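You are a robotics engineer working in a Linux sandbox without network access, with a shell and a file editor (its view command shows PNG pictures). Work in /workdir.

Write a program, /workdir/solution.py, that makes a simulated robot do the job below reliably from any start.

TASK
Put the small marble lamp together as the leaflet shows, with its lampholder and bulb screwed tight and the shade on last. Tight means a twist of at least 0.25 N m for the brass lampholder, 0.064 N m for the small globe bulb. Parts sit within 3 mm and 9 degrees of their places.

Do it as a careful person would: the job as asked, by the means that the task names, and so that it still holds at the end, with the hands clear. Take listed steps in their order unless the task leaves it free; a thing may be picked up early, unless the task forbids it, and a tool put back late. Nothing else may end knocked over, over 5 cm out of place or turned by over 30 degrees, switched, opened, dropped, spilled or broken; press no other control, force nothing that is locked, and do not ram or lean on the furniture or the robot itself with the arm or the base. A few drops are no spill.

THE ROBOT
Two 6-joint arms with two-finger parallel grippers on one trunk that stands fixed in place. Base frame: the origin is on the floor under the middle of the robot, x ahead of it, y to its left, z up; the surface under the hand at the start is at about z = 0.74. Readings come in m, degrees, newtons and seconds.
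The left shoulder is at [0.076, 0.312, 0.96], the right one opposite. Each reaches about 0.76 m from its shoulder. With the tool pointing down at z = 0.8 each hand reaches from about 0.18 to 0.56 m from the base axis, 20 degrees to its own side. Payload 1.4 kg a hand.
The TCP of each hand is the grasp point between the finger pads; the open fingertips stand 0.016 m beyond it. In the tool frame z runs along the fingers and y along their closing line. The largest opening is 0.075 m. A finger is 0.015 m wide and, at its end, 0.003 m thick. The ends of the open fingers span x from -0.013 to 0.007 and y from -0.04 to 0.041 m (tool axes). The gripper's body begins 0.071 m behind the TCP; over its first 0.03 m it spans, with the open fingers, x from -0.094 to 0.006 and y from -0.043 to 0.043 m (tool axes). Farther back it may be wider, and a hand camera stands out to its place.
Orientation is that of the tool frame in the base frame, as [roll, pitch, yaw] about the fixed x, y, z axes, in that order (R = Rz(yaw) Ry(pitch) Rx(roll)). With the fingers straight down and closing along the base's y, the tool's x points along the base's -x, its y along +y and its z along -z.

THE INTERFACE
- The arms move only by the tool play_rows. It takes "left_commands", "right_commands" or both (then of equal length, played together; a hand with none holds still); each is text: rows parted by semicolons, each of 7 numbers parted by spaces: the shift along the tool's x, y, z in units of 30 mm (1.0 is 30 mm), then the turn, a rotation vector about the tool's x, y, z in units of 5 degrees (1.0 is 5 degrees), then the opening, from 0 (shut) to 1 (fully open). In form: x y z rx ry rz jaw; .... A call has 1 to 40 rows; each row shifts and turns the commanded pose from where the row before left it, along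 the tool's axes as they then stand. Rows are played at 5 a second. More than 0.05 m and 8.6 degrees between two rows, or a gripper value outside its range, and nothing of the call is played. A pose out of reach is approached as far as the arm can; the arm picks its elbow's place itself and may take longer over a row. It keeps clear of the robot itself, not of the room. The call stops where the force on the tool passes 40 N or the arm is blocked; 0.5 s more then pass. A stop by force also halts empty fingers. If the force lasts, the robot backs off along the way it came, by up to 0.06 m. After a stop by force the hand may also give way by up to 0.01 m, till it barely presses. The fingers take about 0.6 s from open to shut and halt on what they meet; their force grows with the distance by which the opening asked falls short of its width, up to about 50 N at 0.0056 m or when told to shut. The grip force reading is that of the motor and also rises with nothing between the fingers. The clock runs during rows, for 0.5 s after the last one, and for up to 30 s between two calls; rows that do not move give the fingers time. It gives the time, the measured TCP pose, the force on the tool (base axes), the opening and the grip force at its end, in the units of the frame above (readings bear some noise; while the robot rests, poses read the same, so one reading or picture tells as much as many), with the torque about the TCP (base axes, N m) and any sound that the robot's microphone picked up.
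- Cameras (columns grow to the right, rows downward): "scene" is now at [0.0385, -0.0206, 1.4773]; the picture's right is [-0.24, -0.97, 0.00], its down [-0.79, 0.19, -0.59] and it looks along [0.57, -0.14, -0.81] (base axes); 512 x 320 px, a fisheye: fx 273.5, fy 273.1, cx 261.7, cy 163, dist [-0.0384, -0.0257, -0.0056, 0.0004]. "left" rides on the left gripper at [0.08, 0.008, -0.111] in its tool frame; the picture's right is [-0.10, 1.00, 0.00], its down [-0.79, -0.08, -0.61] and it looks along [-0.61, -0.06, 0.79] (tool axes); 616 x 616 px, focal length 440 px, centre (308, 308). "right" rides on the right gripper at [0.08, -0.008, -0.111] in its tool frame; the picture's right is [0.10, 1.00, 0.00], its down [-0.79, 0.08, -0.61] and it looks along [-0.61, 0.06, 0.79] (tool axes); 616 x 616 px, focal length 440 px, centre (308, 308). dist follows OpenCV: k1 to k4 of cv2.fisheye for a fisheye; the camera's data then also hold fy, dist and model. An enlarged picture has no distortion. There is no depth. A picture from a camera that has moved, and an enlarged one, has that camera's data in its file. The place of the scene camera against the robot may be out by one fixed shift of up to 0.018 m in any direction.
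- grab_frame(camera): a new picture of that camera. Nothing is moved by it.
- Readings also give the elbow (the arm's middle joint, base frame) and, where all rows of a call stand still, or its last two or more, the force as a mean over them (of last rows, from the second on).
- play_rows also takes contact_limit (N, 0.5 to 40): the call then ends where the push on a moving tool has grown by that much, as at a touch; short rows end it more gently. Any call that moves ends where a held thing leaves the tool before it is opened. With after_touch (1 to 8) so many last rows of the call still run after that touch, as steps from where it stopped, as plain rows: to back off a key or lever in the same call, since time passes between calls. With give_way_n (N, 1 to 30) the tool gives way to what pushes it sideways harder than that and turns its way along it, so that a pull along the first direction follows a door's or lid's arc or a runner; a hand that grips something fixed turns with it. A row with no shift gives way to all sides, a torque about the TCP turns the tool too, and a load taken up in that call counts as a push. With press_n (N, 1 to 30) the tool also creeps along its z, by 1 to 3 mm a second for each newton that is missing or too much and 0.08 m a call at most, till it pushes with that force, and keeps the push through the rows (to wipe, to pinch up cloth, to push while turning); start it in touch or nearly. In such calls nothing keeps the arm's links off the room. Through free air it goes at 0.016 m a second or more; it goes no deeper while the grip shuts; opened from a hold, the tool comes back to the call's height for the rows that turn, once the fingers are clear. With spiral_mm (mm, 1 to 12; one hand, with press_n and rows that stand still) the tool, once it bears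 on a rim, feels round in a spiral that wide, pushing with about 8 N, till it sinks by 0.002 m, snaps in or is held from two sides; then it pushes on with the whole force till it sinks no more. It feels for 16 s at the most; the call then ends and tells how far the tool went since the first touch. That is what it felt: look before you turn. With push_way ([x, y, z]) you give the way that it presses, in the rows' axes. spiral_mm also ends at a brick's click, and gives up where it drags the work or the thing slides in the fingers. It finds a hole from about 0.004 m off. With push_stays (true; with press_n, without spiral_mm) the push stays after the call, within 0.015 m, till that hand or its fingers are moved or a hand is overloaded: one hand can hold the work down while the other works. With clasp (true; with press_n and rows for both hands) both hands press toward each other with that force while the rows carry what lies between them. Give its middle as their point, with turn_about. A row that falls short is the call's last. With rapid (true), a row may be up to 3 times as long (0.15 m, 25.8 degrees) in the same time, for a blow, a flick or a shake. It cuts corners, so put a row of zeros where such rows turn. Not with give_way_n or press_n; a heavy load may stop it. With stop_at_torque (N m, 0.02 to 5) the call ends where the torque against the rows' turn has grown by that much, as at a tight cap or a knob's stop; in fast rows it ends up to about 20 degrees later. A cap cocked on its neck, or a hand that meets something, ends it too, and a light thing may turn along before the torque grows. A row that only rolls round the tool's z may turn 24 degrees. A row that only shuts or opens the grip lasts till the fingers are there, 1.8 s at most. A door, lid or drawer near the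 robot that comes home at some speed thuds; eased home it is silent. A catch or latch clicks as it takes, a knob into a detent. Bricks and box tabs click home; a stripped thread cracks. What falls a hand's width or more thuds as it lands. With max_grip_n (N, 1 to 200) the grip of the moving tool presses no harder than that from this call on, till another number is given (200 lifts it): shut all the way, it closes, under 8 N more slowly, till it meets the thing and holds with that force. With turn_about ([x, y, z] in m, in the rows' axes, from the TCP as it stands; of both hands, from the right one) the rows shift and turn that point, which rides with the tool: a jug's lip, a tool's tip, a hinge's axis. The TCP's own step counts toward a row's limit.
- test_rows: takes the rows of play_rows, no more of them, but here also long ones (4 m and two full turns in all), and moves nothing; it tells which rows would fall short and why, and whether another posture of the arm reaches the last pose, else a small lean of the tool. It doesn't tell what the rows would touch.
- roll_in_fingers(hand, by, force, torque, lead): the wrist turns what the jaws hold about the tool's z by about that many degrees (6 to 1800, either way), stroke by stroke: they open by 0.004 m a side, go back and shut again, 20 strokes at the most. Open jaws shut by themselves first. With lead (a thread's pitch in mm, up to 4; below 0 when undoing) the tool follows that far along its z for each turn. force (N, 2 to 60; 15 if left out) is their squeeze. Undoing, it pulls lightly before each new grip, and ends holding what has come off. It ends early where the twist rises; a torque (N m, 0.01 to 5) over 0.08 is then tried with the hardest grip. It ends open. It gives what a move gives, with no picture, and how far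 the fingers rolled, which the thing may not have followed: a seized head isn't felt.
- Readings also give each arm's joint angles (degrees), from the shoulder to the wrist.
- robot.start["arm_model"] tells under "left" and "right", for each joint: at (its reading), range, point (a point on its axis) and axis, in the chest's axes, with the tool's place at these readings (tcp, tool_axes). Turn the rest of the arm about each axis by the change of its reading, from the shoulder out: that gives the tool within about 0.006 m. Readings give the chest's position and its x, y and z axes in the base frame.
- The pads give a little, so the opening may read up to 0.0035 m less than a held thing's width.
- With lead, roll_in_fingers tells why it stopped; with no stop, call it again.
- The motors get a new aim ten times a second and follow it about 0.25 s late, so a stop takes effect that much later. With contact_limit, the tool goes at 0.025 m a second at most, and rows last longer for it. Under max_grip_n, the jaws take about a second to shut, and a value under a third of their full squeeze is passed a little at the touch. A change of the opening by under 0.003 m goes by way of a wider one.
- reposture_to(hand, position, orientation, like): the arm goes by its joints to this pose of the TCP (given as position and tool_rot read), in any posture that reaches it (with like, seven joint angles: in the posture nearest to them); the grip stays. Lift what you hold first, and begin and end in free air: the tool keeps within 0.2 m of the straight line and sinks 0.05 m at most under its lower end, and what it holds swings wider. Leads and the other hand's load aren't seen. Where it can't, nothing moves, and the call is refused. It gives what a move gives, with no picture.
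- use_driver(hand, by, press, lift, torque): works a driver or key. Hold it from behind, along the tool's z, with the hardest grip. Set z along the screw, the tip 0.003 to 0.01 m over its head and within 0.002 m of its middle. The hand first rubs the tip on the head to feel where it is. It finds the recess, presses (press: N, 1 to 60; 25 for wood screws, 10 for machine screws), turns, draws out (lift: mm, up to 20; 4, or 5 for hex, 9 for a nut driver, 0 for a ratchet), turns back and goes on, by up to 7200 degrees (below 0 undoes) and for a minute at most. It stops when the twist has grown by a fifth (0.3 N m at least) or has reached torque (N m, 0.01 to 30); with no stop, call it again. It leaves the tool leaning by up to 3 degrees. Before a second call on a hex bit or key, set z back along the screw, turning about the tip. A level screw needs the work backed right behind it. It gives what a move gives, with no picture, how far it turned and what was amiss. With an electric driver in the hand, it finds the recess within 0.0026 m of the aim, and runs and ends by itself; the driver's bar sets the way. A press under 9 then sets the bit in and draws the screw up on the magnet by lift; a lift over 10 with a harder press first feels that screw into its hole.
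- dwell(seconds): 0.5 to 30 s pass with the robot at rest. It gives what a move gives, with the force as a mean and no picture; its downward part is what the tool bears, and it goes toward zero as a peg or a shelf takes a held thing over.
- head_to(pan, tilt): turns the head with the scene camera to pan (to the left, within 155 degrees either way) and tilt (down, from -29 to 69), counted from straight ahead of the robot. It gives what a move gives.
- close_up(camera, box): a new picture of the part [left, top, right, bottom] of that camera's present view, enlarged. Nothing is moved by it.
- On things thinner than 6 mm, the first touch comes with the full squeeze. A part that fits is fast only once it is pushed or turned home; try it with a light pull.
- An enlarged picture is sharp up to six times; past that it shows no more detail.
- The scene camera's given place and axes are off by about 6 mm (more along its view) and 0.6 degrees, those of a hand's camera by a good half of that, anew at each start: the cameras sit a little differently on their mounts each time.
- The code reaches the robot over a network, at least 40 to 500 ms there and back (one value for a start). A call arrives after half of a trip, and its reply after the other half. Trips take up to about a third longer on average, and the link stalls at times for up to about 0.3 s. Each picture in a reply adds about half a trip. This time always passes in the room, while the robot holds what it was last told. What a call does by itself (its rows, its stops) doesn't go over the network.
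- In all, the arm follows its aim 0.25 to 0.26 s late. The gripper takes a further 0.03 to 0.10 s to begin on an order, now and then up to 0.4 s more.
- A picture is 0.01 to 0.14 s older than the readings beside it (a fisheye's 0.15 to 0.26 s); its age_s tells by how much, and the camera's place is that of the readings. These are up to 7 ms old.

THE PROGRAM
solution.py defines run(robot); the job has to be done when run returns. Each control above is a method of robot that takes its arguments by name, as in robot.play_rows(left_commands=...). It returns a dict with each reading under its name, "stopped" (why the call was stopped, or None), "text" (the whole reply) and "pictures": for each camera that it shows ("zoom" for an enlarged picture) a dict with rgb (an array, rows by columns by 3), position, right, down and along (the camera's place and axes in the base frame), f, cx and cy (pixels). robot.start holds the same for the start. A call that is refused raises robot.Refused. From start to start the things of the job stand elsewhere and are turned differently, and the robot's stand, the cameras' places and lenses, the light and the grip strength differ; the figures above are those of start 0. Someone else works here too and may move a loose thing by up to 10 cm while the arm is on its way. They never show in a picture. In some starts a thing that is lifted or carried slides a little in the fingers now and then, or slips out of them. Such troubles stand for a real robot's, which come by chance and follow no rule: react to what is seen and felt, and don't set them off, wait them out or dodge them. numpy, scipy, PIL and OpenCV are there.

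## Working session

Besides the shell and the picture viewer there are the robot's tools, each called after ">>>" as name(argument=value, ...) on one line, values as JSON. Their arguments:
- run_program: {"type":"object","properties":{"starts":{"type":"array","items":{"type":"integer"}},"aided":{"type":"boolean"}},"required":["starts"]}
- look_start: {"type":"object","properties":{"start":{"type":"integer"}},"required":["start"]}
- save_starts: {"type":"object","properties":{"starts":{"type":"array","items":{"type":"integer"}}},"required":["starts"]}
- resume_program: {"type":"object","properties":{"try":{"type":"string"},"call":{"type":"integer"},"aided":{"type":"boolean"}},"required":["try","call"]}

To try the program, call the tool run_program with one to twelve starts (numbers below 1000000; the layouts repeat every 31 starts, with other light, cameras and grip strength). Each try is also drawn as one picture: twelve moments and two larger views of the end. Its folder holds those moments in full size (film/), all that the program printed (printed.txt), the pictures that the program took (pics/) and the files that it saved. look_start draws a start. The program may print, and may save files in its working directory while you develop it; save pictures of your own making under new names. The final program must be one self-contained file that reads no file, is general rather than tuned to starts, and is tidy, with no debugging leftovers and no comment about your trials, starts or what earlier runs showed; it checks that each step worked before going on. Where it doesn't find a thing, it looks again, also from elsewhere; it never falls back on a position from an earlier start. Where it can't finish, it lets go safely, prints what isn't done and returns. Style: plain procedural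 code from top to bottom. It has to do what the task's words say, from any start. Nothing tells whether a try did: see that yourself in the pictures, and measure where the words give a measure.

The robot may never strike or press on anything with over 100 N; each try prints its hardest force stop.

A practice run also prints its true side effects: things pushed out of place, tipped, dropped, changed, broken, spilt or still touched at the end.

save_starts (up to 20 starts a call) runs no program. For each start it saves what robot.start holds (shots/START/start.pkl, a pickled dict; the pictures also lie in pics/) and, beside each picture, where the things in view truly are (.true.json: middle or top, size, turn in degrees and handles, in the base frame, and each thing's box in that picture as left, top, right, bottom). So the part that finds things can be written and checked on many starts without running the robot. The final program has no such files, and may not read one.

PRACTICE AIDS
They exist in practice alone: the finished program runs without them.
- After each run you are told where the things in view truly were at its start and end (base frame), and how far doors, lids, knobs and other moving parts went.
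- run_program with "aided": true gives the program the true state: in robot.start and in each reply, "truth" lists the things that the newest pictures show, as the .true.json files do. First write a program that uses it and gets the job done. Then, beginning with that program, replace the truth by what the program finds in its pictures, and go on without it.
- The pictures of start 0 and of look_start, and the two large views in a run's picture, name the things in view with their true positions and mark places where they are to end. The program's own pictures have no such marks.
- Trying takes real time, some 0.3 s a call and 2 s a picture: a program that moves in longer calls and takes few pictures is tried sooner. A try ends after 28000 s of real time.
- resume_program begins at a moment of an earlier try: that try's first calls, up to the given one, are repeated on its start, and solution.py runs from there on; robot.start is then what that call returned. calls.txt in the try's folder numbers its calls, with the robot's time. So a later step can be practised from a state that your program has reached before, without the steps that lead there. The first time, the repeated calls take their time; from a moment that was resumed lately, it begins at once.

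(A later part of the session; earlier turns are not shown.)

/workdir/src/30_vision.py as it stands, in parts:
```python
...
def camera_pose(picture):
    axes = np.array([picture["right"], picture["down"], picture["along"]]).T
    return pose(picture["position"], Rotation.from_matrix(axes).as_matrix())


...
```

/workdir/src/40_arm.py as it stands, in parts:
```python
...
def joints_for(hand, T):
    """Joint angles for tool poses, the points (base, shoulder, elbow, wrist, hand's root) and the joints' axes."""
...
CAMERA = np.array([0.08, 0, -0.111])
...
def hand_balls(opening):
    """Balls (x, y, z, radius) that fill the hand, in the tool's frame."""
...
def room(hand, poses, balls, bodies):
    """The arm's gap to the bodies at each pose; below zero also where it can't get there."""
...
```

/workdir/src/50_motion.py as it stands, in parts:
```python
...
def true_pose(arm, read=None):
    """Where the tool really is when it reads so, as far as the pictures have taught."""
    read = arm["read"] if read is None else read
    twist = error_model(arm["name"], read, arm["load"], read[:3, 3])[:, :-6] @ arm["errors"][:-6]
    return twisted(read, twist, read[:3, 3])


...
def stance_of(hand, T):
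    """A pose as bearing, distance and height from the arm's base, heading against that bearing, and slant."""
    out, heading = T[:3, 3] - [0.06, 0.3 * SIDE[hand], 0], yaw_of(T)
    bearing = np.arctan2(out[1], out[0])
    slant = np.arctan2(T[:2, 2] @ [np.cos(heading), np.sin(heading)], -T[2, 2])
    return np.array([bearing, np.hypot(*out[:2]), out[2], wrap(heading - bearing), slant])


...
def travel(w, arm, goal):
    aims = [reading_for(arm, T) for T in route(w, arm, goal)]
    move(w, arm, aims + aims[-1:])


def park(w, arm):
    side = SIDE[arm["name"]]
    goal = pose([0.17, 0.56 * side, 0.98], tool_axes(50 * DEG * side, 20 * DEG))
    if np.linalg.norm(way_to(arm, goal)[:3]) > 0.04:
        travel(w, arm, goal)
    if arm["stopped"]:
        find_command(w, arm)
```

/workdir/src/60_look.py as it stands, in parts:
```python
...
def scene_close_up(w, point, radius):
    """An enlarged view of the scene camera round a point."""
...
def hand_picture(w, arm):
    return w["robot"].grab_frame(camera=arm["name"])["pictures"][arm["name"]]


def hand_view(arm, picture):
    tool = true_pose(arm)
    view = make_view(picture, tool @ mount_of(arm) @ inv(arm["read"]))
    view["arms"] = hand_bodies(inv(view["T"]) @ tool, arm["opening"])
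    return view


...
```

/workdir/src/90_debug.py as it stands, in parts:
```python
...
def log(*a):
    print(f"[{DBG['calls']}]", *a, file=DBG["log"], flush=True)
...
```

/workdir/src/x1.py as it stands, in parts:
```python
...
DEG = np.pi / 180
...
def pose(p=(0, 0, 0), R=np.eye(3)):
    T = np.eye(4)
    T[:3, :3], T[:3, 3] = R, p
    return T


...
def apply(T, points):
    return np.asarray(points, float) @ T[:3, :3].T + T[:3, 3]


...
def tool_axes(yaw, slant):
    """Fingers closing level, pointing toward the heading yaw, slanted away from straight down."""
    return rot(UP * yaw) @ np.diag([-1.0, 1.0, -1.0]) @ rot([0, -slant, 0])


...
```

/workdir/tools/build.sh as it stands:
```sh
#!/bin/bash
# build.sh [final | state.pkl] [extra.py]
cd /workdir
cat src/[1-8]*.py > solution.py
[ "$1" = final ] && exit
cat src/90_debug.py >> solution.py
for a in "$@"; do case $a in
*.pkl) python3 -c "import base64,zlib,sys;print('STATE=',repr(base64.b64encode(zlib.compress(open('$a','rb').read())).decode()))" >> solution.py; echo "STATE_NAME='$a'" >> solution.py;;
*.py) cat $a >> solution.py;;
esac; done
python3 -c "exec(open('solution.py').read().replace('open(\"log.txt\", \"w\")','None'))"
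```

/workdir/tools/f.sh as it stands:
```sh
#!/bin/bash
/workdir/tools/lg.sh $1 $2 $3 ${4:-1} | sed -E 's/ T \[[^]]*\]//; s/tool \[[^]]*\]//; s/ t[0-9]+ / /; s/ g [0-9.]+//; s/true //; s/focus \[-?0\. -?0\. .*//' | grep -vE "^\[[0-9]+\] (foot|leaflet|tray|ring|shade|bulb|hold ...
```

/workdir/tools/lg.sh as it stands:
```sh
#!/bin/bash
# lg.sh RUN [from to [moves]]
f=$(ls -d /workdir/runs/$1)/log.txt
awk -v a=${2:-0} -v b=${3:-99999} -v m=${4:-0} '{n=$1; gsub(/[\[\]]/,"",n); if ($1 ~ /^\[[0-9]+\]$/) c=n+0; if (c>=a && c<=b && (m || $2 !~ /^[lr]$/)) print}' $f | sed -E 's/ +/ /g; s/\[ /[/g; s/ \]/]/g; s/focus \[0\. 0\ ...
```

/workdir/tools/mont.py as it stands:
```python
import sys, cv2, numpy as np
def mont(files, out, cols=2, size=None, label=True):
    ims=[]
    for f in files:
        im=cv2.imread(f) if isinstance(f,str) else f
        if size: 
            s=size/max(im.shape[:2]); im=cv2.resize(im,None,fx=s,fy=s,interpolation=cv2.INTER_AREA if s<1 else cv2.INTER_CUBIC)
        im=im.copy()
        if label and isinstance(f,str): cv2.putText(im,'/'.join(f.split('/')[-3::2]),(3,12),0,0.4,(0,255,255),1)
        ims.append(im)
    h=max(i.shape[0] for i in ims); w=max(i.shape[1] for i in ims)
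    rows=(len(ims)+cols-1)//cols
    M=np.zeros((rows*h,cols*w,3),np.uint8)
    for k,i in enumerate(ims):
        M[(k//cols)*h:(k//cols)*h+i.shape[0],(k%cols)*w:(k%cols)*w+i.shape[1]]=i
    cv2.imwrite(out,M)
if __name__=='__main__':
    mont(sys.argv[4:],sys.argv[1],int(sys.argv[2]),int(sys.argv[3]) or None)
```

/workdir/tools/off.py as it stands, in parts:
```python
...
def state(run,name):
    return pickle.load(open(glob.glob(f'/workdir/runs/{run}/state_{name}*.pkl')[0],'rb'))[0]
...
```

```bash
cd /workdir; tools/f.sh 031_start5 284 289;  tools/lg.sh 031_start5 300 315 | grep -E "band|===" | cut -c1-150; tools/f.sh 031_start7 339 349; tools/f.sh 031_start7 368 420 | grep -E "held|n14|TROU" | cut -c1-150
```

```text
[284] l n2 [394.7 -68. 881.9] yaw -90.7 lag [-1.1 -1. 3.1 -0. 0.2 -0.2] F [-0.5 0.2 1.1] Tz 0.0 o 37.2 
[285] l n1 [394.5 -68.2 880.4] yaw -90.7 lag [-1.3 -1.2 4.1 -0. 0.1 -0.1] F [-0.7 0.2 1.3] Tz 0.01 o 37.2 
[286] l n1 [394.9 -67.8 878.7] yaw -90.8 lag [-0.9 -0.8 3.5 -0.1 0.1 -0.2] F [-0.4 0.3 1.1] Tz 0.01 o 37.2 
[287] l n1 [394.8 -68. 878.3] yaw -90.8 lag [-1. -1. 7.1 -0.1 0.1 -0.2] F [-0.8 0.8 2.3] Tz 0.0 o 37.2 
[288] l n1 [394.8 -68.1 878.2] yaw -90.8 lag [-1. -1. 11. -0.1 0.1 -0.2] F [-1.2 1.3 3.7] Tz 0.02 o 37.2 
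[289] l n14 [393.9 -68.9 878.5] yaw -90.7 lag [0. -1.1 11.3 -0.7 -0.2 -0.1] F [-0.8 1.3 3.4] Tz -0.03 o 37.2 

[311] band [393.9 -75.4 865.] yaw -0.3 lean 0.0 0.00 TRUE yaw 180.0 tilt 0 z [0.862 0.867] diff [-12.1 4.6 3.5]
[311] ==== step 5 band
[314] look right band True [band 0.95/106] tool [-3.1 2.3 0.4 -0. -0.5 0.4] focus [0.1 -0.5 -2.4 -0.6] TRUE yaw 180.0 tilt 0 z [0.862 0.867] diff [-12
[340] look right foot True [foot 0.86/156 0.79/455 holder 0.94/247 0.84/134]  
[340] held [450.7 38.3 937.6] yaw 60.0 lean 0.2 in hand [-0.1 -0.6 -0.3 0.1 -0.1 0.2] to lamp [0.5 -0.2 197.6] TRUE yaw 57.0 tilt 0 z [0.937 0.975] diff [-5.3 18.4 0.6]
[341] r n1 [448.7 35. 975.4] yaw 90.6 lag [-0.1 -0.4 3. 0. -0.2 -0.1] F [-0.3 -0.2 0.8] Tz -0.1 o 41.3 
[342] r n1 [451.2 34.4 973.5] yaw 90.5 lag [1.7 -0.6 5.1 0.5 -0.6 -0.2] F [0. -0.7 1.2] Tz -0.01 o 41.3 
[343] r n1 [450. 36. 973.1] yaw 90.5 lag [1.3 1.1 8.7 0.8 -0.8 -0.1] F [-0.3 -0.4 1.9] Tz 0.03 o 41.3 
[344] r n1 [451.2 34.1 972.4] yaw 90.4 lag [2.4 0.3 12. 1.1 -1.2 -0.2] F [-0.3 -0.8 2.7] Tz -0.03 o 41.3 
[345] r n14 [450.3 35.8 972.7] yaw 90.5 lag [0.2 1.4 12.2 1.4 -0.8 -0.] F [-0.6 -0.7 2.7] Tz 0.0 o 41.3 
[346] r n14 [450.4 37.3 973.2] yaw 90.5 lag [0.3 2.8 12.8 1.7 -0.8 -0.] F [-0.5 -0.2 2.6] Tz 0.03 o 41.3 
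[347] r n14 [451.2 37.1 972.8] yaw 90.7 lag [1.1 2.7 12.4 1.6 -0.7 0.2] F [-0.3 -0.6 2.7] Tz -0.01 o 41.3 
[348] r n14 [451.2 38.3 973.1] yaw 90.7 lag [1.1 3.9 12.7 1.6 -0.8 0.2] F [-0.4 -0.2 2.6] Tz 0.01 o 41.3 
[349] r n14 [451. 37.8 973.1] yaw 90.5 lag [0.9 3.3 12.7 1.8 -0.9 0.] F [-0.4 -0.1 2.5] Tz -0.02 o 41.3 

[371] held [451.7 32.5 955.7] yaw 60.1 lean 7.2 in hand [-0.8 0.6 0.7 0.2 7.3 -0.6] to lamp [1.4 -6. 215.7] TRUE yaw 60.0 tilt 7 z [0.95 0.997] diff [
[376] held [448.5 40.5 937.8] yaw 60.3 lean 0.3 in hand [-0.3 0.1 0.8 -0. 0.1 -0.1] to lamp [-1.7 2. 197.8] TRUE yaw 61.0 tilt 1 z [0.937 0.976] diff 
[382] held [450.8 37.7 938.9] yaw 60.5 lean 0.1 in hand [-0.1 0. -0.5 -0. -0. -0.1] to lamp [0.6 -0.8 198.9] TRUE yaw 61.0 tilt 0 z [0.938 0.976] diff
[389] r n14 [452.1 36.2 972.5] yaw 90.3 lag [1.3 3.2 12.7 1.5 -1. 0.1] F [-0.5 -0.1 2.4] Tz -0.04 o 39.4 
[391] r n14 [452.1 38.3 972.4] yaw 90.5 lag [1.1 5. 16.6 2.3 -1.4 0.4] F [-0.6 0.4 2.9] Tz 0.03 o 39.4 
[392] r n14 [452.8 37.8 972.7] yaw 90.7 lag [1.8 4.5 16.9 2.4 -1.4 0.5] F [-0.3 -0.3 3.1] Tz -0.03 o 39.4 
[393] r n14 [452.5 38.7 972.2] yaw 90.6 lag [1.5 5.3 16.5 2.6 -1.4 0.5] F [-0.3 0.4 2.8] Tz -0.02 o 39.4 
[394] r n14 [452.9 38.2 972.3] yaw 90.7 lag [1.8 4.9 16.4 2.5 -1.8 0.6] F [-0.3 0.2 2.8] Tz -0.03 o 39.4 
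[395] r n14 [453.3 38.4 972.3] yaw 90.6 lag [2.4 5. 16.6 2.6 -1.3 0.4] F [-0.1 0.1 2.9] Tz -0.04 o 39.4 
[396] r n14 [452.4 38.7 971.9] yaw 91.0 lag [1.3 5.4 16.1 2.5 -1.4 0.9] F [-0.2 -0.2 2.9] Tz -0.05 o 39.4 
[397] r n14 [451.1 38.7 972.6] yaw 91.1 lag [0.1 5.3 16.8 2.5 -1. 0.9] F [-0.5 -0.5 3.2] Tz 0.04 o 39.4 
[398] r n14 [451.4 38.6 972.6] yaw 90.9 lag [0.3 5.2 16.7 2.5 -1.4 0.8] F [-0.5 0. 3.] Tz 0.0 o 39.4 
[399] r n14 [452.8 38.9 972.4] yaw 90.8 lag [1.8 5.5 16.7 2.6 -1.2 0.7] F [-0.1 -0.1 3.] Tz -0.02 o 39.4 
[399] TROUBLE the holder doesnt go down [assemble fit_part slide_on]
[415] held [450. 35.1 955.1] yaw 60.1 lean 5.7 in hand [-1. -0.3 2. -0.4 6.1 0.8] to lamp [-0.2 -3.4 215.1] TRUE yaw 67.0 tilt 6 z [0.951 0.996] diff 
[420] held [448.1 40. 937.4] yaw 60.5 lean 0.3 in hand [-0.3 0.5 0.7 -0.3 0.3 0.1] to lamp [-2.1 1.5 197.4] TRUE yaw 68.0 tilt 0 z [0.937 0.975] diff 
```

```bash
cd /workdir; cat > tools/rubs.py <<'E'
import sys,glob,re
for f in sorted(glob.glob(f'/workdir/runs/{sys.argv[1]}_start*/log.txt')):
    out=[];k=None
    for l in open(f):
        if '====' in l: out.append([l.split()[-1],0])
        m=re.search(r' n14 .* g ([\d.]+)',l)
        if m and float(m[1])>5 and out: out[-1][1]+=1
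    print(f.split('/')[-2],' '.join(f'{a}{b}' for a,b in out if b or a=='holder'))
E
python3 tools/rubs.py '03[01]'; tools/lg.sh 031_start7 0 12 | grep -E "foot|survey"; grep -m1 "look right foot" <(tail -n +400 runs/031_start7/log.txt) | sed 's/.*TRUE//'; tools/f.sh 031_start7 761 786 | awk 'NR<16 || NR>24'
```

```text
030_start4 holder1 holder0
030_start9 holder0
031_start0 
031_start1 
031_start10 holder0
031_start11 holder0 holder0 holder0 holder0 holder0 holder0
031_start12 holder0
031_start14 band1 holder0 holder0 holder0 holder0 holder0 holder0
031_start2 holder0
031_start3 
031_start5 band10 flared13 holder0
031_start6 band11 flared12 holder1
031_start7 holder10 holder10 holder0 shade13
031_start8 holder2 shade2
 [0.455, 0.02, 0.835] yaw -90.0 tilt 0 z [0.74, 0.931] diff [-4.8 18.5 -0. ]
[761] spokes 0.5 -> 0.5 TRUE yaw 157.0 tilt 1 z [1.01 1.103] diff [-3.6 18.2 -2.2]
[762] r n1 [376.7 35.3 1089.9] yaw 89.7 lag [-1. 0.2 -1.5 0. 0.2 -0.] F [-0. 0.4 -0.4] Tz -0.01 o 3.8 
[763] r n1 [377.7 36.4 1086.7] yaw 89.7 lag [-0.6 0.4 -0.7 0.1 0.1 0.1] F [0. 0.2 -0.2] Tz 0.05 o 3.8 
[764] r n1 [378.4 37.1 1082.2] yaw 89.7 lag [0. 0.9 -1.2 0.1 0.2 0.2] F [0.2 0.3 -0.4] Tz 0.01 o 3.8 
[765] r n1 [377.5 36.7 1078.9] yaw 89.6 lag [-0.5 0.7 -1. 0. 0.2 0.2] F [0.1 0.2 -0.3] Tz 0.04 o 3.8 
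[766] r n1 [377.8 36.3 1071.8] yaw 89.7 lag [-0.2 0.4 -1.2 -0.1 0.3 0.2] F [0.2 -0.1 -0.3] Tz 0.02 o 3.8 
[767] r n1 [378. 36.5 1064.3] yaw 89.6 lag [-0. 0.6 -1.8 -0.1 0.4 0.2] F [0.3 0. -0.4] Tz 0.02 o 3.8 
[768] r n1 [379.6 35.7 1057.2] yaw 89.5 lag [1.6 -0.2 -1.9 -0.1 0.4 0.1] F [0.7 -0.4 -0.4] Tz -0.02 o 3.8 
[769] r n2 [377.8 36.2 1041.3] yaw 89.6 lag [-0.2 0.4 -1.8 -0.1 0.4 0.2] F [0.3 0. -0.5] Tz 0.0 o 3.8 
[770] r n2 [378.6 36.6 1030.] yaw 89.6 lag [0.6 0.7 2.8 0.4 -0.3 0.1] F [-0.1 -0.3 0.6] Tz -0.07 o 4.1 
[771] r n1 [378.3 36.7 1029.3] yaw 89.5 lag [0.2 0.8 9.3 0.6 -0.5 0.1] F [-1. -1.2 2.4] Tz -0.08 o 4.3 
[772] r n1 [380.1 38.8 1028.2] yaw 89.5 lag [1.8 2.5 14.7 1.6 -1.7 0.1] F [-1.2 -0.8 3.2] Tz -0.1 o 4.3 
[773] r n14 [381.1 39.2 1028.] yaw 89.7 lag [2.9 2.1 14.6 1.9 -2.1 0.1] F [-0.8 -0.8 3.] Tz -0.09 o 4.4 
[774] r n14 [381.1 40.5 1027.3] yaw 90.0 lag [2.9 3.4 13.9 1.9 -2.3 0.5] F [-0.8 -0.5 2.7] Tz -0.05 o 4.4 
[775] r n14 [382.1 41. 1027.4] yaw 89.9 lag [3.8 3.8 14. 2.2 -2.6 0.4] F [-0.5 -0.1 2.4] Tz -0.05 o 4.4 
[785] r n14 [383.1 41.7 1026.2] yaw 90.1 lag [4.6 4.4 17.5 2.2 -2.7 0.5] F [-0.7 -0.7 3.3] Tz -0.11 o 4.3 
[786] r n14 [382.5 42.1 1026.4] yaw 90.0 lag [4. 4.7 17.7 2.4 -2.6 0.5] F [-0.8 -0.5 3.3] Tz -0.03 o 4.3 
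[786] TROUBLE the shade doesnt go down [assemble fit_part slide_on]
```

```bash
cd /workdir; for s in 5 6; do a=$(grep "step 6" runs/031_start$s/log.txt | head -1 | tr -d '[]' | cut -d' ' -f1); b=$(grep "step 7" runs/031_start$s/log.txt | head -1| tr -d '[]' | cut -d' ' -f1); tools/f.sh 031_start$s $((a+12)) $b | grep -B1 -E "held|n14" | grep -vE "^--|look" | awk 'NR<9 || NR%3==0'; done
```

```text
[344] held [395.7 -77.2 955.] yaw -1.0 lean 0.8 in hand [0.3 -0.9 -0.3 0.1 0.3 0.] to lamp [1.9 -1.8 215.] TRUE yaw -1.0 tilt 0 z [0.954 1.005] diff [-11.6 4.8 -0.]
[351] held [393.4 -75. 937.8] yaw -0.3 lean 0.0 in hand [-0.2 0. -0.4 -0.1 0.1 -0.] to lamp [-0.5 0.4 197.8] TRUE yaw 0.0 tilt 0 z [0.937 0.987] diff [-11.6 4. 0.8]
[361] r n2 [395.3 -78.6 943.3] yaw 89.8 lag [3.3 1. 11.8 0.4 -1.4 0.2] F [-0.8 -1.4 4.2] Tz -0.03 o 49.2 
[362] r n14 [394.6 -78.1 939.8] yaw 89.9 lag [1.1 0.5 8.3 0.5 -1.3 0.2] F [-0.8 -1. 2.9] Tz -0.03 o 49.2 
[363] r n14 [395. -78.5 937.6] yaw 90.1 lag [1.7 0.1 6.1 0.1 -1.5 0.4] F [-0.6 -0.8 2.1] Tz -0.15 o 49.2 
[364] r n1 [395.3 -79.4 936.2] yaw 89.8 lag [1.6 -1.2 19.2 0.8 -1.5 0.1] F [-2. -3.8 7.8] Tz -0.14 o 49.3 
[365] r n14 [394.7 -77.8 932.] yaw 90.3 lag [0.9 0.5 15. 1.1 -1.7 0.6] F [-1.5 -2.7 5.6] Tz -0.19 o 49.2 
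[366] r n14 [394.8 -77.2 930.4] yaw 90.1 lag [1.1 1.2 13.4 1. -1.7 0.4] F [-1.4 -1.7 4.7] Tz -0.17 o 49.3 
[367] r n14 [396. -77. 927.3] yaw 90.1 lag [2.4 1.5 10.3 0.8 -1.6 0.5] F [-0.8 -1.2 3.5] Tz -0.2 o 49.3 
[370] r n14 [395.8 -77.2 926.5] yaw 90.5 lag [2.2 1.4 9.4 0.4 -1.8 0.8] F [-0.8 -1.2 3.2] Tz -0.11 o 49.3 
[373] r n14 [396.6 -78.1 923.5] yaw 90.5 lag [3.1 0.5 6.4 0.3 -1.9 0.8] F [-0.2 -1.2 2.1] Tz -0.11 o 49.3 
[376] r n14 [396.5 -78.1 919.9] yaw 90.2 lag [3.1 0.5 6.8 0.5 -1.8 0.5] F [-0.3 -1.2 2.2] Tz -0.21 o 49.3 
[413] held [395.4 -137.1 949.3] yaw 0.5 lean 0.5 in hand [0.1 0.7 -0.3 -0.1 -0.3 0.2] to lamp [-1.2 -1.1 209.3] TRUE yaw 0.0 tilt 1 z [0.948 0.999] diff [-8.4 -6. 1.3]
[416] held [395.7 -136. 938.7] yaw 0.7 lean 0.2 in hand [-0.1 -0.8 0. -0.2 -0. -0.2] to lamp [-0.9 -0. 198.7] TRUE yaw 0.0 tilt 0 z [0.937 0.988] diff [-8.3 -6. 0.7]
[424] l n1 [394.9 -130.5 962.2] yaw -90.2 lag [-2.7 -0.4 10.6 -0.9 0.7 -0.2] F [-1.1 1.6 2.7] Tz 0.0 o 49.7 
[425] l n14 [393.3 -131.4 962.1] yaw -90.4 lag [-4. -0.9 10.5 -0.7 0.7 -0.4] F [-1.3 1.6 2.7] Tz -0.04 o 49.7 
[426] l n14 [394.4 -130.1 947.1] yaw -90.4 lag [-3.2 0.1 -4.5 0.2 0.9 -0.4] F [0. -0.1 -0.7] Tz -0.01 o 49.7 
[428] l n2 [393.7 -132.7 936.3] yaw -89.9 lag [-3.3 -1.9 16.7 -1.5 1.4 0.1] F [-1.7 2.1 4.2] Tz 0.06 o 49.7 
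[429] l n14 [393.9 -132.8 935.9] yaw -90.1 lag [-3. -1.9 16.3 -1.8 1.5 -0.2] F [-1.3 2.2 4.] Tz 0.09 o 49.7 
[430] l n14 [394.1 -132.8 935.3] yaw -90.2 lag [-2.9 -2. 15.7 -2. 1.6 -0.2] F [-1. 2.1 3.9] Tz 0.07 o 49.7 
[431] l n14 [394.1 -132.9 934.6] yaw -90.1 lag [-2.9 -2.1 15. -1.9 1.5 -0.2] F [-1.1 1.9 3.7] Tz 0.08 o 49.7 
[435] l n1 [394.8 -133.1 925.8] yaw -89.8 lag [-2.3 -2.5 11.2 -1.1 1.7 0.2] F [-1.1 1.3 3.] Tz 0.12 o 49.7 
[438] l n14 [394.9 -133. 925.] yaw -89.7 lag [-2.2 -2.5 10.4 -1.4 1.7 0.3] F [-0.8 0.9 2.6] Tz 0.06 o 49.7 
[441] l n14 [394.6 -132.5 919.2] yaw -90.0 lag [-2.5 -2. 8.6 -1.3 1.8 -0.1] F [-0.5 1.1 2.3] Tz 0.04 o 49.7 
```

```bash
cd /workdir; (tools/lg.sh 031_start5 352 366 1; tools/lg.sh 031_start6 417 430 1; tools/lg.sh 031_start6 441 449 1) | sed -E 's/ t[0-9]+ / /; s/ o .*//; s/true //' | cut -c1-150
```

```text
[352] r n1 [392.4 -78.6 984.7] yaw 89.7 lag [0.7 0.9 -1.3 -0.1 -0.1 0.1] F [0.2 0.5 -0.6] T [-0.03 -0.01 -0.03] Tz -0.02
[353] r n1 [393.1 -79. 981.4] yaw 89.6 lag [1. 0.6 -0.6 -0.1 -0.2 0.] F [0.2 0.3 -0.3] T [-0.02 -0.01 -0.02] Tz 0.02
[354] r n1 [393.2 -78.5 978.2] yaw 89.6 lag [1. 0.8 0.2 -0.1 -0.2 -0.] F [0. 0.4 -0.1] T [-0.1 -0.02 -0.03] Tz 0.03
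[355] r n1 [394. -77.9 974.4] yaw 89.7 lag [1.8 1.5 0.4 -0. -0.7 0.1] F [0.1 0.9 -0.3] T [-0.13 -0.09 -0.11] Tz 0.07
[356] r n1 [394.1 -79.5 973.3] yaw 89.7 lag [2.4 0.3 0.5 0.1 -0.8 0.1] F [0.3 0.1 -0.1] T [0.01 -0.04 0.01] Tz -0.01
[357] r n1 [394. -79.4 966.9] yaw 89.8 lag [2.3 0.4 1. 0.1 -0.7 0.2] F [0.3 -0. 0.1] T [-0.02 -0.01 0.05] Tz 0.0
[358] r n1 [395.5 -79.4 962.] yaw 89.7 lag [3.7 0.4 3.3 0.2 -1.2 0.1] F [0.3 -0.3 0.8] T [-0.03 -0.01 0.04] Tz 0.0
[359] r n1 [395.4 -78.9 955.4] yaw 89.8 lag [3.6 0.9 3.7 0.1 -1.2 0.2] F [0.2 -0.1 0.9] T [-0.1 -0.02 0.05] Tz 0.02
[360] r n1 [395.1 -78.9 951.6] yaw 89.9 lag [3.3 0.9 4. 0.2 -1.3 0.2] F [0.1 -0.2 1.] T [-0.07 -0.04 0.05] Tz 0.03
[361] r n2 [395.3 -78.6 943.3] yaw 89.8 lag [3.3 1. 11.8 0.4 -1.4 0.2] F [-0.8 -1.4 4.2] T [-0.27 0.02 0.12] Tz -0.03
[362] r n14 [394.6 -78.1 939.8] yaw 89.9 lag [1.1 0.5 8.3 0.5 -1.3 0.2] F [-0.8 -1. 2.9] T [-0.11 -0.1 0.04] Tz -0.03
[363] r n14 [395. -78.5 937.6] yaw 90.1 lag [1.7 0.1 6.1 0.1 -1.5 0.4] F [-0.6 -0.8 2.1] T [-0.14 -0.11 0.09] Tz -0.15
[364] r n1 [395.3 -79.4 936.2] yaw 89.8 lag [1.6 -1.2 19.2 0.8 -1.5 0.1] F [-2. -3.8 7.8] T [-0.21 0. 0.25] Tz -0.14
[365] r n14 [394.7 -77.8 932.] yaw 90.3 lag [0.9 0.5 15. 1.1 -1.7 0.6] F [-1.5 -2.7 5.6] T [-0.08 -0.07 0.23] Tz -0.19
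[366] r n14 [394.8 -77.2 930.4] yaw 90.1 lag [1.1 1.2 13.4 1. -1.7 0.4] F [-1.4 -1.7 4.7] T [-0.12 -0.12 0.09] Tz -0.17
[417] l n1 [396.5 -131.1 988.] yaw -89.7 lag [-0.3 -1.7 -0.5 -0.1 0.3 0.3] F [-0.2 -0.6 -0.2] T [0.02 0.01 0.11] Tz 0.02
[418] l n1 [396.6 -129.6 986.2] yaw -90.2 lag [-0.7 -0.7 1.7 0. -0. -0.] F [-0.4 0.1 0.4] T [0.08 -0.04 0.02] Tz 0.0
[419] l n1 [397. -130. 982.9] yaw -90.2 lag [-0.7 -0.6 2.3 -0.1 -0.3 -0.2] F [-0.4 0.2 0.5] T [0.06 -0.08 0.01] Tz -0.01
[420] l n1 [397.8 -129.9 978.7] yaw -89.7 lag [-0.1 -0.3 2.1 -0.2 -0.1 0.2] F [-0.3 0. 0.4] T [0.01 -0.06 0.1] Tz 0.02
[421] l n1 [396.2 -130.5 974.1] yaw -90.1 lag [-1.5 -0.6 1.5 -0.2 0.2 -0.] F [-0.4 0. 0.4] T [0.01 -0.03 0.05] Tz 0.0
[422] l n1 [396.3 -130.3 968.] yaw -90.1 lag [-1.4 -0.4 2.4 -0.2 0.2 -0.1] F [-0.5 0.3 0.6] T [0.03 -0.03 0.03] Tz 0.02
[423] l n1 [394.9 -130.5 962.6] yaw -90.2 lag [-2.8 -0.6 4. -0.2 0.6 -0.1] F [-0.9 0.6 1.1] T [0.08 -0.02 0.03] Tz -0.01
[424] l n1 [394.9 -130.5 962.2] yaw -90.2 lag [-2.7 -0.4 10.6 -0.9 0.7 -0.2] F [-1.1 1.6 2.7] T [0.06 0.05 -0.01] Tz 0.0
[425] l n14 [393.3 -131.4 962.1] yaw -90.4 lag [-4. -0.9 10.5 -0.7 0.7 -0.4] F [-1.3 1.6 2.7] T [0.1 0.01 -0.04] Tz -0.04
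[426] l n14 [394.4 -130.1 947.1] yaw -90.4 lag [-3.2 0.1 -4.5 0.2 0.9 -0.4] F [0. -0.1 -0.7] T [-0.09 0.09 -0.1] Tz -0.01
[427] l n2 [394.4 -130.9 941.6] yaw -90.1 lag [-3. -0.5 5.9 -0.3 0.9 -0.1] F [-0.9 1.1 1.8] T [0.07 0.05 -0.01] Tz 0.03
[428] l n2 [393.7 -132.7 936.3] yaw -89.9 lag [-3.3 -1.9 16.7 -1.5 1.4 0.1] F [-1.7 2.1 4.2] T [0.06 0.11 0.13] Tz 0.06
[429] l n14 [393.9 -132.8 935.9] yaw -90.1 lag [-3. -1.9 16.3 -1.8 1.5 -0.2] F [-1.3 2.2 4.] T [-0.01 0.2 0.02] Tz 0.09
[430] l n14 [394.1 -132.8 935.3] yaw -90.2 lag [-2.9 -2. 15.7 -2. 1.6 -0.2] F [-1. 2.1 3.9] T [-0.08 0.24 -0.01] Tz 0.07
[441] l n14 [394.6 -132.5 919.2] yaw -90.0 lag [-2.5 -2. 8.6 -1.3 1.8 -0.1] F [-0.5 1.1 2.3] T [-0.12 0.28 -0.01] Tz 0.04
[442] l n1 [394.5 -132.5 919.4] yaw -89.9 lag [-2.5 -1.9 11.3 -1.5 1.7 0.1] F [-0.9 1.4 3.] T [-0.08 0.23 0.07] Tz 0.1
[443] l n1 [394.5 -132.4 920.2] yaw -89.8 lag [-0.3 0.4 0. 0. 0.3 0.1] F [-0. 0.2 0.2] T [-0.01 0.04 0.01] Tz 0.01
[444] l n2 [396. -131.9 919.5] yaw -89.6 lag [1.5 0.4 -0.6 0. 0.2 0.3] F [0.4 -0. -0.1] T [-0.03 0.09 -0.01] Tz 0.0
[445] l n4 [394.4 -131.3 961.4] yaw -89.7 lag [-0.2 1. -4.2 0.4 0.7 0.2] F [0.4 -0.1 -0.7] T [-0.04 0.1 -0.04] Tz -0.01
[447] look left flared True [flared 0.92/154 0.95/73] tool [0.7 0.4 0.1 0.2 0.1 0.] focus [0.2 -0.4 1.4 -0.2] TRUE yaw 0.0 tilt 0 z [0.867 0.917] diff
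[447] ==== step 7 holder
[449] l n43 [171.7 561.1 979.8] yaw 49.6 lag [1.7 1.4 -0.4 0. -0.2 -0.4] F [0.4 0.3 -0.3] T [-0.05 0.04 -0.04] Tz 0.02
```

```bash
cd /workdir; cat > tools/t12.py <<'E'
import sys,glob,re,numpy as np
np.set_printoptions(precision=1,suppress=True,linewidth=200)
A=lambda s:np.array(s.split(),float)
for f in sorted(glob.glob(f'/workdir/runs/031_start*/log.txt')):
    for blk in open(f).read().split('==== step')[1:]:
        k=blk.split()[1]
        if k not in('taper','flared') or 'held' not in blk: continue
        t=blk[blk.rindex('    held'):]
        rows=[(A(m[1]),A(m[3]),A(m[4]),float(m[2]),m[0][0]) for m in re.finditer(r'[lr] t\d+ n\d+ true \[(.*?)\] yaw (\S+) lag \[(.*?)\] F \[(.*?)\].* g ([\d.]+)',t) if float(m[5])>5]
        if len(rows)<10: continue
        tl=A(re.search(r'to lamp \[(.*?)\]',t)[1])
        print(f.split('/')[-2][4:],k,rows[0][4],round(rows[0][3]),'tolamp',tl[:2],'dx',np.array([r[0][0]-rows[0][0][0] for r in rows[1:14:2]]),'dy',np.array([r[0][1]-rows[0][0][1] for r in rows[1:14:2]]),'tilt',rows[10][1][3:5],'Fmax',max(r[2][2] for r in rows))
E
python3 tools/t12.py
```

```text
Traceback (most recent call last):
  File "/workdir/tools/t12.py", line 8, in <module>
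    t=blk[blk.rindex('    held'):]
          ~~~~~~~~~~^^^^^^^^^^^^
ValueError: substring not found
```

```bash
cd /workdir; sed -i "s/'held' not in blk/'    held' not in blk/" tools/t12.py; python3 tools/t12.py
```

```text
start1 taper l -91 tolamp [-0.8  0.7] dx [-0.8 -2.1 -1.3 -1.9 -1.  -0.5 -1.1] dy [-0.5  0.6  0.6 -0.6 -0.2 -0.9 -0.7] tilt [-0.2 -0.6] Fmax 2.8
start10 taper l -91 tolamp [-0.  -0.4] dx [-1.   0.  -0.2  0.7  0.1  0.8  1.1] dy [-0.9  0.   0.5 -0.1 -0.9 -0.2 -0.7] tilt [ 0.2 -0.3] Fmax 2.8
start10 flared l -90 tolamp [ 0.6 -0.1] dx [-0.1 -0.8 -0.2 -0.8 -0.3  0.5 -0.1] dy [ 1.3  0.6  0.7 -0.2  0.7  0.9  1. ] tilt [ 0.2 -0.1] Fmax 2.7
start11 taper l -91 tolamp [0.  0.6] dx [-0.9  0.2 -1.  -0.5  0.4 -0.4 -0.2] dy [ 0.4  0.7 -1.  -0.6 -0.5 -1.7 -1.5] tilt [-0.1  0.1] Fmax 3.2
start11 flared r 89 tolamp [0.7 0.1] dx [-0.5 -0.9 -0.5 -0.4 -0.2  0.1 -0.6] dy [-0.8 -0.3 -0.3 -0.2 -0.8 -1.1 -0.1] tilt [-0.  -0.1] Fmax 2.9
start12 taper r 90 tolamp [ 0.7 -1.1] dx [-0.1  0.1  0.2  0.1 -0.8 -0.6 -0.5] dy [-1.3  0.2 -0.8 -1.  -0.8 -0.6  0.2] tilt [ 0.1 -0.2] Fmax 2.1
start12 flared r 90 tolamp [-0.1 -1. ] dx [ 0.4  0.1 -0.4 -0.7 -1.1 -0.3] dy [0.3 0.7 1.3 1.  1.7 1.2] tilt [ 0.3 -0.1] Fmax 2.6
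start14 taper l -90 tolamp [ 0.4 -0.9] dx [-0.2  0.3 -0.6 -0.2 -0.2  0.4 -0.5] dy [ 0.1 -0.1  0.5 -0.1  0.   0.  -1. ] tilt [-0.5 -0.3] Fmax 2.6
start14 flared r 90 tolamp [-0.6 -0.4] dx [-0.4 -0.1  0.1 -0.5 -0.1  0.5 -0.1] dy [0.3 0.7 0.1 1.2 1.4 0.7 1.7] tilt [-0.2 -0. ] Fmax 3.4
start2 taper r 90 tolamp [-0.1 -0.4] dx [-2.7 -1.2 -1.  -1.7 -2.3 -1.7 -1.5] dy [0.5 0.9 0.8 0.9 1.1 1.1 0.7] tilt [ 0.2 -0.2] Fmax 3.1
start2 flared l -90 tolamp [-0.8 -0.6] dx [ 0.7  1.1 -0.2  0.8  0.6  0.6  0.9] dy [-2.2 -0.9 -0.1 -0.9 -0.5 -0.8 -0.4] tilt [-0.1 -0.1] Fmax 2.8
start3 taper l -91 tolamp [-1.2 -1.6] dx [-1.3 -1.2  0.4  2.   0.6  1.6  2.3] dy [-0.6 -0.3  0.4  0.1 -0.6 -0.9  0. ] tilt [-0.3  0.2] Fmax 3.3
start5 taper l -91 tolamp [-0.9 -0.1] dx [-0.1  0.5  0.2 -0.1  0.   1.2  0.5] dy [2.  0.5 1.6 2.1 1.9 3.1 1.7] tilt [-0.4 -0.3] Fmax 3.4
start5 flared r 90 tolamp [-0.5  0.4] dx [0.7 1.6 1.6 3.  2.9 2.6 2.3] dy [-0.4  0.7 -0.8 -0.3  0.   0.1  0.8] tilt [ 0.5 -1.3] Fmax 7.8
start6 taper l -90 tolamp [-1.1 -1. ] dx [-0.9  0.5  0.3  0.7  1.3  0.7  0.7] dy [2.1 2.  1.9 2.  1.9 2.  1.6] tilt [-0.1  0.1] Fmax 3.1
start6 flared l -90 tolamp [-0.9 -0. ] dx [ 0.1  1.3 -0.2 -1.6 -2.1 -2.8 -2.4] dy [ 1.5  1.2  0.8  0.6  1.  -1.6 -1.7] tilt [-0.3  0.9] Fmax 4.2
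start7 taper l -90 tolamp [0.2 0.3] dx [ 0.5 -0.3 -0.4  1.   0.5  0.7 -0.1] dy [-0.4  1.  -0.2  0.3  0.3 -0.5 -1.8] tilt [-0.1 -0.1] Fmax 0.9
start7 flared l -89 tolamp [0.3 0.6] dx [ 0.9 -0.3  0.4  0.2  0.3  0.4  0.1] dy [-0.4 -0.7 -0.3 -0.3  0.2  0.  -0.7] tilt [-0.3  0.1] Fmax 2.7
start8 taper l -91 tolamp [-0.1 -0.4] dx [-3.  -1.7 -1.4 -1.2 -1.1 -1.5 -1.8] dy [-1.  -0.3 -0.4 -0.4 -0.7 -1.8 -2. ] tilt [-0.2 -0.2] Fmax 2.7
start8 flared l -90 tolamp [-0.   0.6] dx [-0.3 -1.4 -0.2  0.8  0.2 -0.8  0. ] dy [ 0.  -0.5  0.6  0.4  0.2 -1.1 -0.1] tilt [-0.4  0. ] Fmax 2.8
```

```bash
cd /workdir; tools/f.sh 031_start11 30 41; tools/f.sh 031_start14 338 346;  ls runs/031_start14/o03[345]*; ls runs/031_start11/o003*;  ls runs/031_start11/film runs/031_start14/film | tr '\n' ' '; tools/f.sh 031_start10 671 675;
```

```text
[30] l n11 [357.5 21.9 878.3] yaw -68.8 lag [-0.7 0. -1.5 0.1 0.2 0.] F [0.2 -0.4 -0.7] Tz 0.01 o 60.1 
[31] fingers [1.0 0.97] [4.5 -0.9 2.2 0.3 0.2 0.6]
[31] look left foot True [foot 0.81/377]  
[31] ==== step 0 taper
[32] l n40 [170. 558.5 977.7] yaw 49.8 lag [0.2 -0.4 -1.8 -0.4 -0.1 -0.] F [-0. 0.2 -1.1] Tz 0.02 o 60.1 
[34] r n44 [279.4 -30.9 844.7] yaw 118.5 lag [-0.2 -0.9 0.6 0.2 0.1 -0.2] F [-0.1 -0.5 0.3] Tz 0.0 o 62.0 
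[35] look right taper True [taper 0.97/138]  focus [-0.4 1.2 0. 0.2] TRUE yaw -151.0 tilt 0 z [0.74 0.8] diff [-3.4 -9.4 0.]
[36] r n1 [280.4 -28.4 830.1] yaw 118.7 lag [1. -0.5 1.4 0.3 0. -0.3] F [0.2 -0.8 0.8] Tz 0.02 o 62.0 
[37] r n1 [279.2 -29.4 818.8] yaw 119.0 lag [0.5 -1.2 2.1 0.1 -0. -0.1] F [0.3 -1.7 1.7] Tz -0.02 o 62.0 
[38] !! play_rows None the right forearm leant on something up to 9 N
[38] r n1 [283.1 -26.2 815.6] yaw 119.1 lag [4.1 1.4 10.9 1. -1.6 0.1] F [-0.1 -2.7 5.5] Tz 0.02 o 62.0 
[39] !! play_rows None the right forearm leant on something up to 12 N
[39] r n1 [287.3 -24.4 813.3] yaw 118.7 lag [9.8 4.2 21.3 2.4 -3.6 -0.2] F [-0.4 -3.5 9.3] Tz 0.03 o 62.0 
[39] TROUBLE the hand cant get down to the taper [assemble fit_part take]
[40] !! play_rows None the right forearm leant on something up to 12 N
[40] r n2 [281.2 -27.4 817.2] yaw 118.8 lag [5. 2. 2.8 0.9 -1.5 -0.1] F [0.6 -0.1 0.7] Tz 0.01 o 62.0 

[338] r n22 [214.5 -172. 827.3] yaw 45.6 lag [-0.3 1. 2.1 -0.1 -0.2 0.5] F [-1. 0.8 2.5] Tz 0.04 o 64.6 
[339] look right holder True [holder 0.85/229]  focus [0.7 0.9 0. -0.3] TRUE yaw 132.0 tilt 0 z [0.74 0.778] diff [1.2 6.8 0.]
[340] r n2 [216.9 -172.3 808.1] yaw 44.7 lag [1.4 0.9 0.7 0.1 -0.2 0.3] F [0.1 0.1 0.8] Tz 0.04 o 64.6 
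[341] r n1 [215.3 -173. 808.] yaw 44.7 lag [1.4 0.2 -0.7 0.1 -0.1 0.2] F [0.7 -0.4 -1.] Tz -0.02 o 64.6 
[342] r n1 [215. -172.8 797.9] yaw 44.7 lag [1.2 -0. 1.2 0.2 -0. 0.1] F [0.6 -0.8 1.6] Tz -0.01 o 64.6 
[343] r n1 [214.7 -173.5 784.6] yaw 44.6 lag [0.8 -1.1 -0. -0.1 0.1 -0.] F [0.8 -0.9 -0.2] Tz 0.01 o 64.6 
[344] look right holder True [holder 0.81/262]  focus [-0.5 0. 0. -0.5] TRUE yaw 132.0 tilt 0 z [0.74 0.778] diff [0.7 6.8 0.1]
[345] r n1 [215.6 -171.8 781.9] yaw 44.5 lag [1.8 -0.6 -0.2 0.1 0.1 0.1] F [1.2 -1.1 -0.4] Tz -0.01 o 64.6 
[346] r n1 [214.2 -171.9 781.3] yaw 44.1 lag [1.2 -0.4 -0.9 0.3 0.2 -0.2] F [1.3 -1.1 -1.4] Tz 0.03 o 64.6 

runs/031_start14/o0337_look.jpg
runs/031_start14/o0339_look.jpg
runs/031_start14/o0344_look.jpg
runs/031_start11/o0031_fingers.jpg
runs/031_start11/o0031_look.jpg
runs/031_start11/o0035_look.jpg
runs/031_start11/film: 00_0s.png 01_25s.png 02_55s.png 03_102s.png 04_130s.png 05_167s.png 06_208s.png 07_258s.png 08_322s.png 09_443s.png 10_500s.png 11_507s.png  runs/031_start14/film: 00_0s.png 01_26s.png 02_70s.png 03_103s.png 04_127s.png 05_164s.png 06_217s.png 07_268s.png 08_320s.png 09_396s.png 10_476s.png 11_486s.png [671] r n1 [418.7 -23.3 985.5] yaw 73.9 lag [2.3 3.4 0.4 0.6 -1.2 2.1] F [1.3 -0.3 -0.5] Tz 0.21 o 38.1 
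[671] screwed 74 median 0.05 last [0.07 0.03 0.04 0.07 0.13 0.13 0.45 0.21]
[672] r n2 [419.6 -23.2 986.7] yaw 71.9 lag [1. 0.2 1.2 0. -0. 0.1] F [0.2 -0.3 0.4] Tz 0.0 o 62.2 
[673] r n4 [417.8 -23.8 1038.7] yaw 71.8 lag [-0.8 -0.4 1.9 0.1 -0.1 0.1] F [-0.4 -0.3 0.6] Tz 0.05 o 62.2 
[675] look right bulb True [bulb 0.89/83 0.83/35]  focus [0.2 -0.3 2.5 0.1] TRUE yaw 78.0 tilt 0 z [0.939 1.003] diff [11.4 3.2 2.5]
[675] TROUBLE the bulb doesnt sit right [assemble fit_part]
```

```bash
cd /workdir/tools; cat > t13.py <<'E'
exec(open('off.py').read())
for run,st in (('031_start11','39_'),('031_start14','351_')):
    w=state(run,st);a=w['right'];T=true_pose(a)
    an,p,_=joints_for('right',a['read']);print(an/DEG,'\n',p[1:5],'cam',apply(a['read'],CAMERA),'tcp',a['read'][:3,3], T[:3,3],stance_of('right',T)[4]/DEG)
    print(joints_for('right',T)[1][2:5])
    print({t['kind']:round(room('right',[T],hand_balls(.062),[t])[0],3) for t in w['things']},w['lamp']['T'][:3,3])
    print(camera_pose(w['lens'])[:3,3])
E
python3 t13.py; cd ..; python3 tools/mont.py v/a.png 3 0 runs/031_start11/o0035_look.jpg runs/031_start14/o0344_look.jpg runs/031_start14/o0339_look.jpg
```

```text
[ 34.0273  26.7621 122.0064  20.3021  54.8019 -78.2844] 
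 [[ 0.0766 -0.2888  0.96  ]
 [ 0.1751 -0.2223  1.1957]
 [ 0.3229 -0.1225  1.0173]
 [ 0.3345 -0.1146  0.9447]] cam [ 0.3485 -0.1351  0.8112] tcp [ 0.2857 -0.0136  0.8143] [ 0.2873 -0.0244  0.8133] 55.19954981142529
[[ 0.1755 -0.2266  1.1967]
 [ 0.3252 -0.1314  1.0175]
 [ 0.3344 -0.1256  0.9443]]
{'leaflet': np.float64(0.05), 'foot': np.float64(0.028), 'shade': np.float64(0.05), 'tray': np.float64(0.05), 'band': np.float64(0.05), 'holder': np.float64(0.05), 'ring': np.float64(0.05), 'flared': np.float64(0.021), 'taper': np.float64(0.003), 'bulb': np.float64(0.05), 'green': np.float64(0.05)} [ 0.4016 -0.09    0.74  ]
[ 0.0325 -0.      1.4688]
[ 40.924    8.8621 145.8446  18.8186  -0.1831  -7.2305] 
 [[ 0.0751 -0.2869  0.96  ]
 [ 0.1058 -0.2603  1.2208]
 [ 0.2259 -0.1562  1.025 ]
 [ 0.2322 -0.1507  0.9514]] cam [ 0.1549 -0.2386  0.8827] tcp [ 0.2176 -0.1714  0.7813] [ 0.2155 -0.1681  0.7824] 5.594742650653941
[[ 0.1083 -0.2584  1.2204]
 [ 0.23   -0.1537  1.0258]
 [ 0.2354 -0.1491  0.9522]]
{'foot': np.float64(0.028), 'shade': np.float64(0.05), 'tray': np.float64(0.05), 'ring': np.float64(0.05), 'holder': np.float64(0.004), 'bulb': np.float64(0.05), 'leaflet': np.float64(0.05)} [ 0.3554 -0.1233  0.74  ]
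[0.0327 0.     1.469 ]
```

View /workdir/v/a.png

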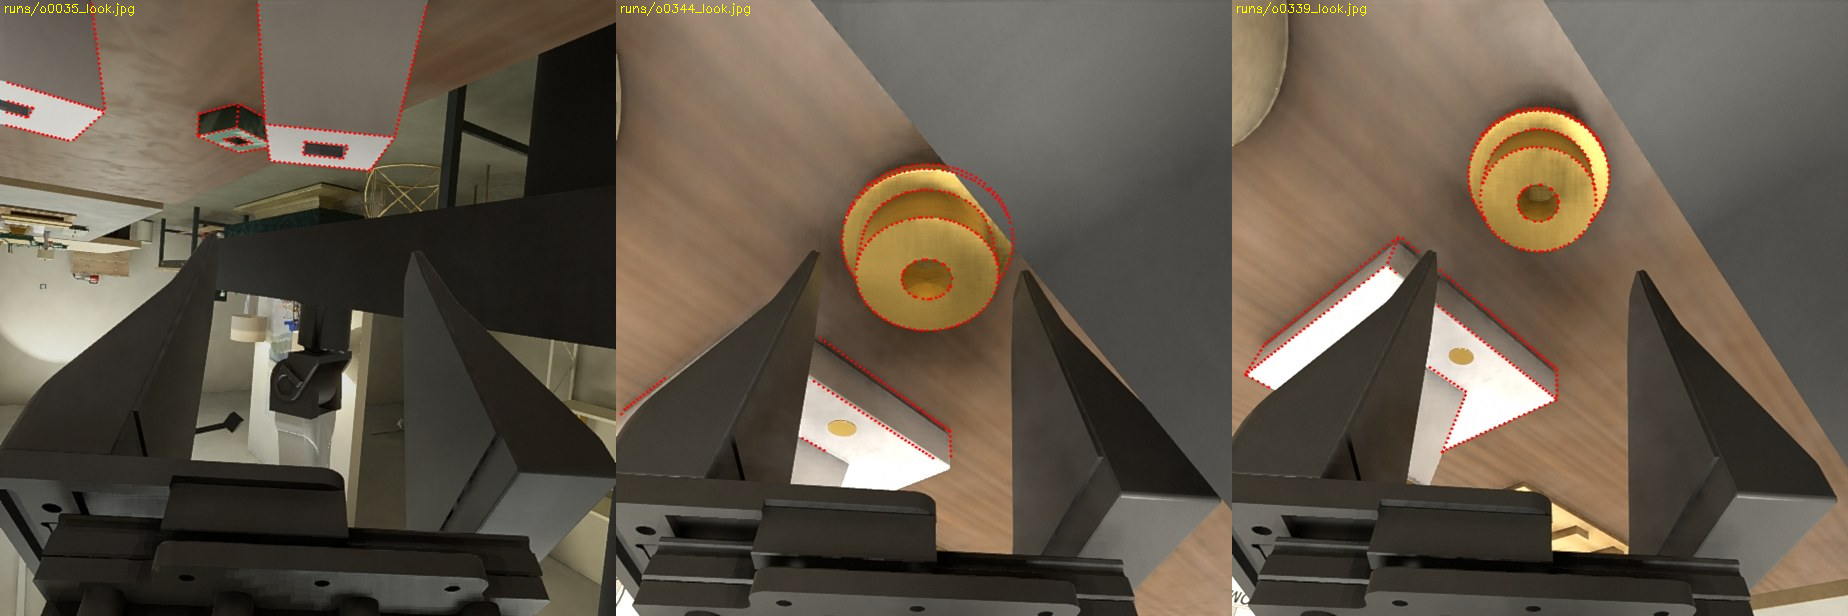

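```bash
cd /workdir; cat > src/x7.py <<'E'

def fit_part(w):
    arm = w["left"]; park(w, w["right"]); out = []
    for p, yaw, sl in (((0.36, 0.12, 0.86), -30, 10), ((0.36, 0.05, 0.86), -110, 50), ((0.30, 0.14, 0.88), 30, 40)):
        travel(w, arm, pose(p, tool_axes(yaw * DEG, sl * DEG)))
        out.append((scene_close_up(w, joints_for("left", true_pose(arm))[1][4], 0.2), true_pose(arm), arm["opening"]))
    for p, yaw, sl in (((0.40, 0.27, 0.88), 0, 10), ((0.40, 0.2, 0.88), -90, 45)):
        travel(w, arm, pose(p, tool_axes(yaw * DEG, sl * DEG)))
        travel(w, w["right"], pose((0.42, -0.03, 1.02), tool_axes(90 * DEG, 62 * DEG)))
        out.append((hand_view(w["right"], hand_picture(w, w["right"])), true_pose(arm), arm["opening"]))
    pickle.dump(out, open("arm.pkl", "wb")); w["done"] = 10
E
tools/build.sh src/x7.py
```

```text
(no output)
```

>>> run_program(starts=[6], aided=true)

```text
start 6: the program ran to its end; ended at 122 s after 44 calls; force stops 0; side effects: none; picture: runs/032_start6/film.png
truly, at the start (base frame, m): tall marble taper middle [0.312, 0.083, 0.77], turned -75.0 degrees; brass band middle [0.49, 0.215, 0.757], turned -90.0 degrees; brass band middle [0.49, 0.145, 0.757], turned -90.0 degrees; brass band middle [0.49, 0.075, 0.757], turned -90.0 degrees; green marble block middle [0.241, -0.13, 0.747], turned -14.0 degrees; green marble block middle [0.346, 0.297, 0.747], turned -91.0 degrees; flared marble block middle [0.285, -0.299, 0.765], turned -1.0 degrees; small linen lampshade middle [0.528, -0.433, 0.785], turned -56.0 degrees; brass lampholder middle [0.474, -0.249, 0.759], turned -109.0 degrees; small globe bulb middle [0.357, -0.376, 0.772], turned -104.0 degrees; marble lamp foot middle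 [0.405, -0.13, 0.835], turned -90.0 degrees
truly, at the end (base frame, m): tall marble taper middle [0.312, 0.083, 0.77], turned -75.0 degrees; brass band middle [0.49, 0.215, 0.757], turned -90.0 degrees; brass band middle [0.49, 0.145, 0.757], turned -90.0 degrees; brass band middle [0.49, 0.075, 0.757], turned -90.0 degrees; green marble block middle [0.241, -0.13, 0.747], turned -14.0 degrees; green marble block middle [0.346, 0.297, 0.747], turned -91.0 degrees; flared marble block middle [0.285, -0.299, 0.765], turned -1.0 degrees; small linen lampshade middle [0.528, -0.433, 0.785], turned -56.0 degrees; brass lampholder middle [0.474, -0.249, 0.759], turned -109.0 degrees; small globe bulb middle [0.357, -0.376, 0.772], turned -104.0 degrees; model shelf middle [0.355, 0.855, 0.757], turned 0.0 degrees; model end panel middle [0.48, 0.837, 0.782], turned -180.0 degrees
The lamp is put together.
```

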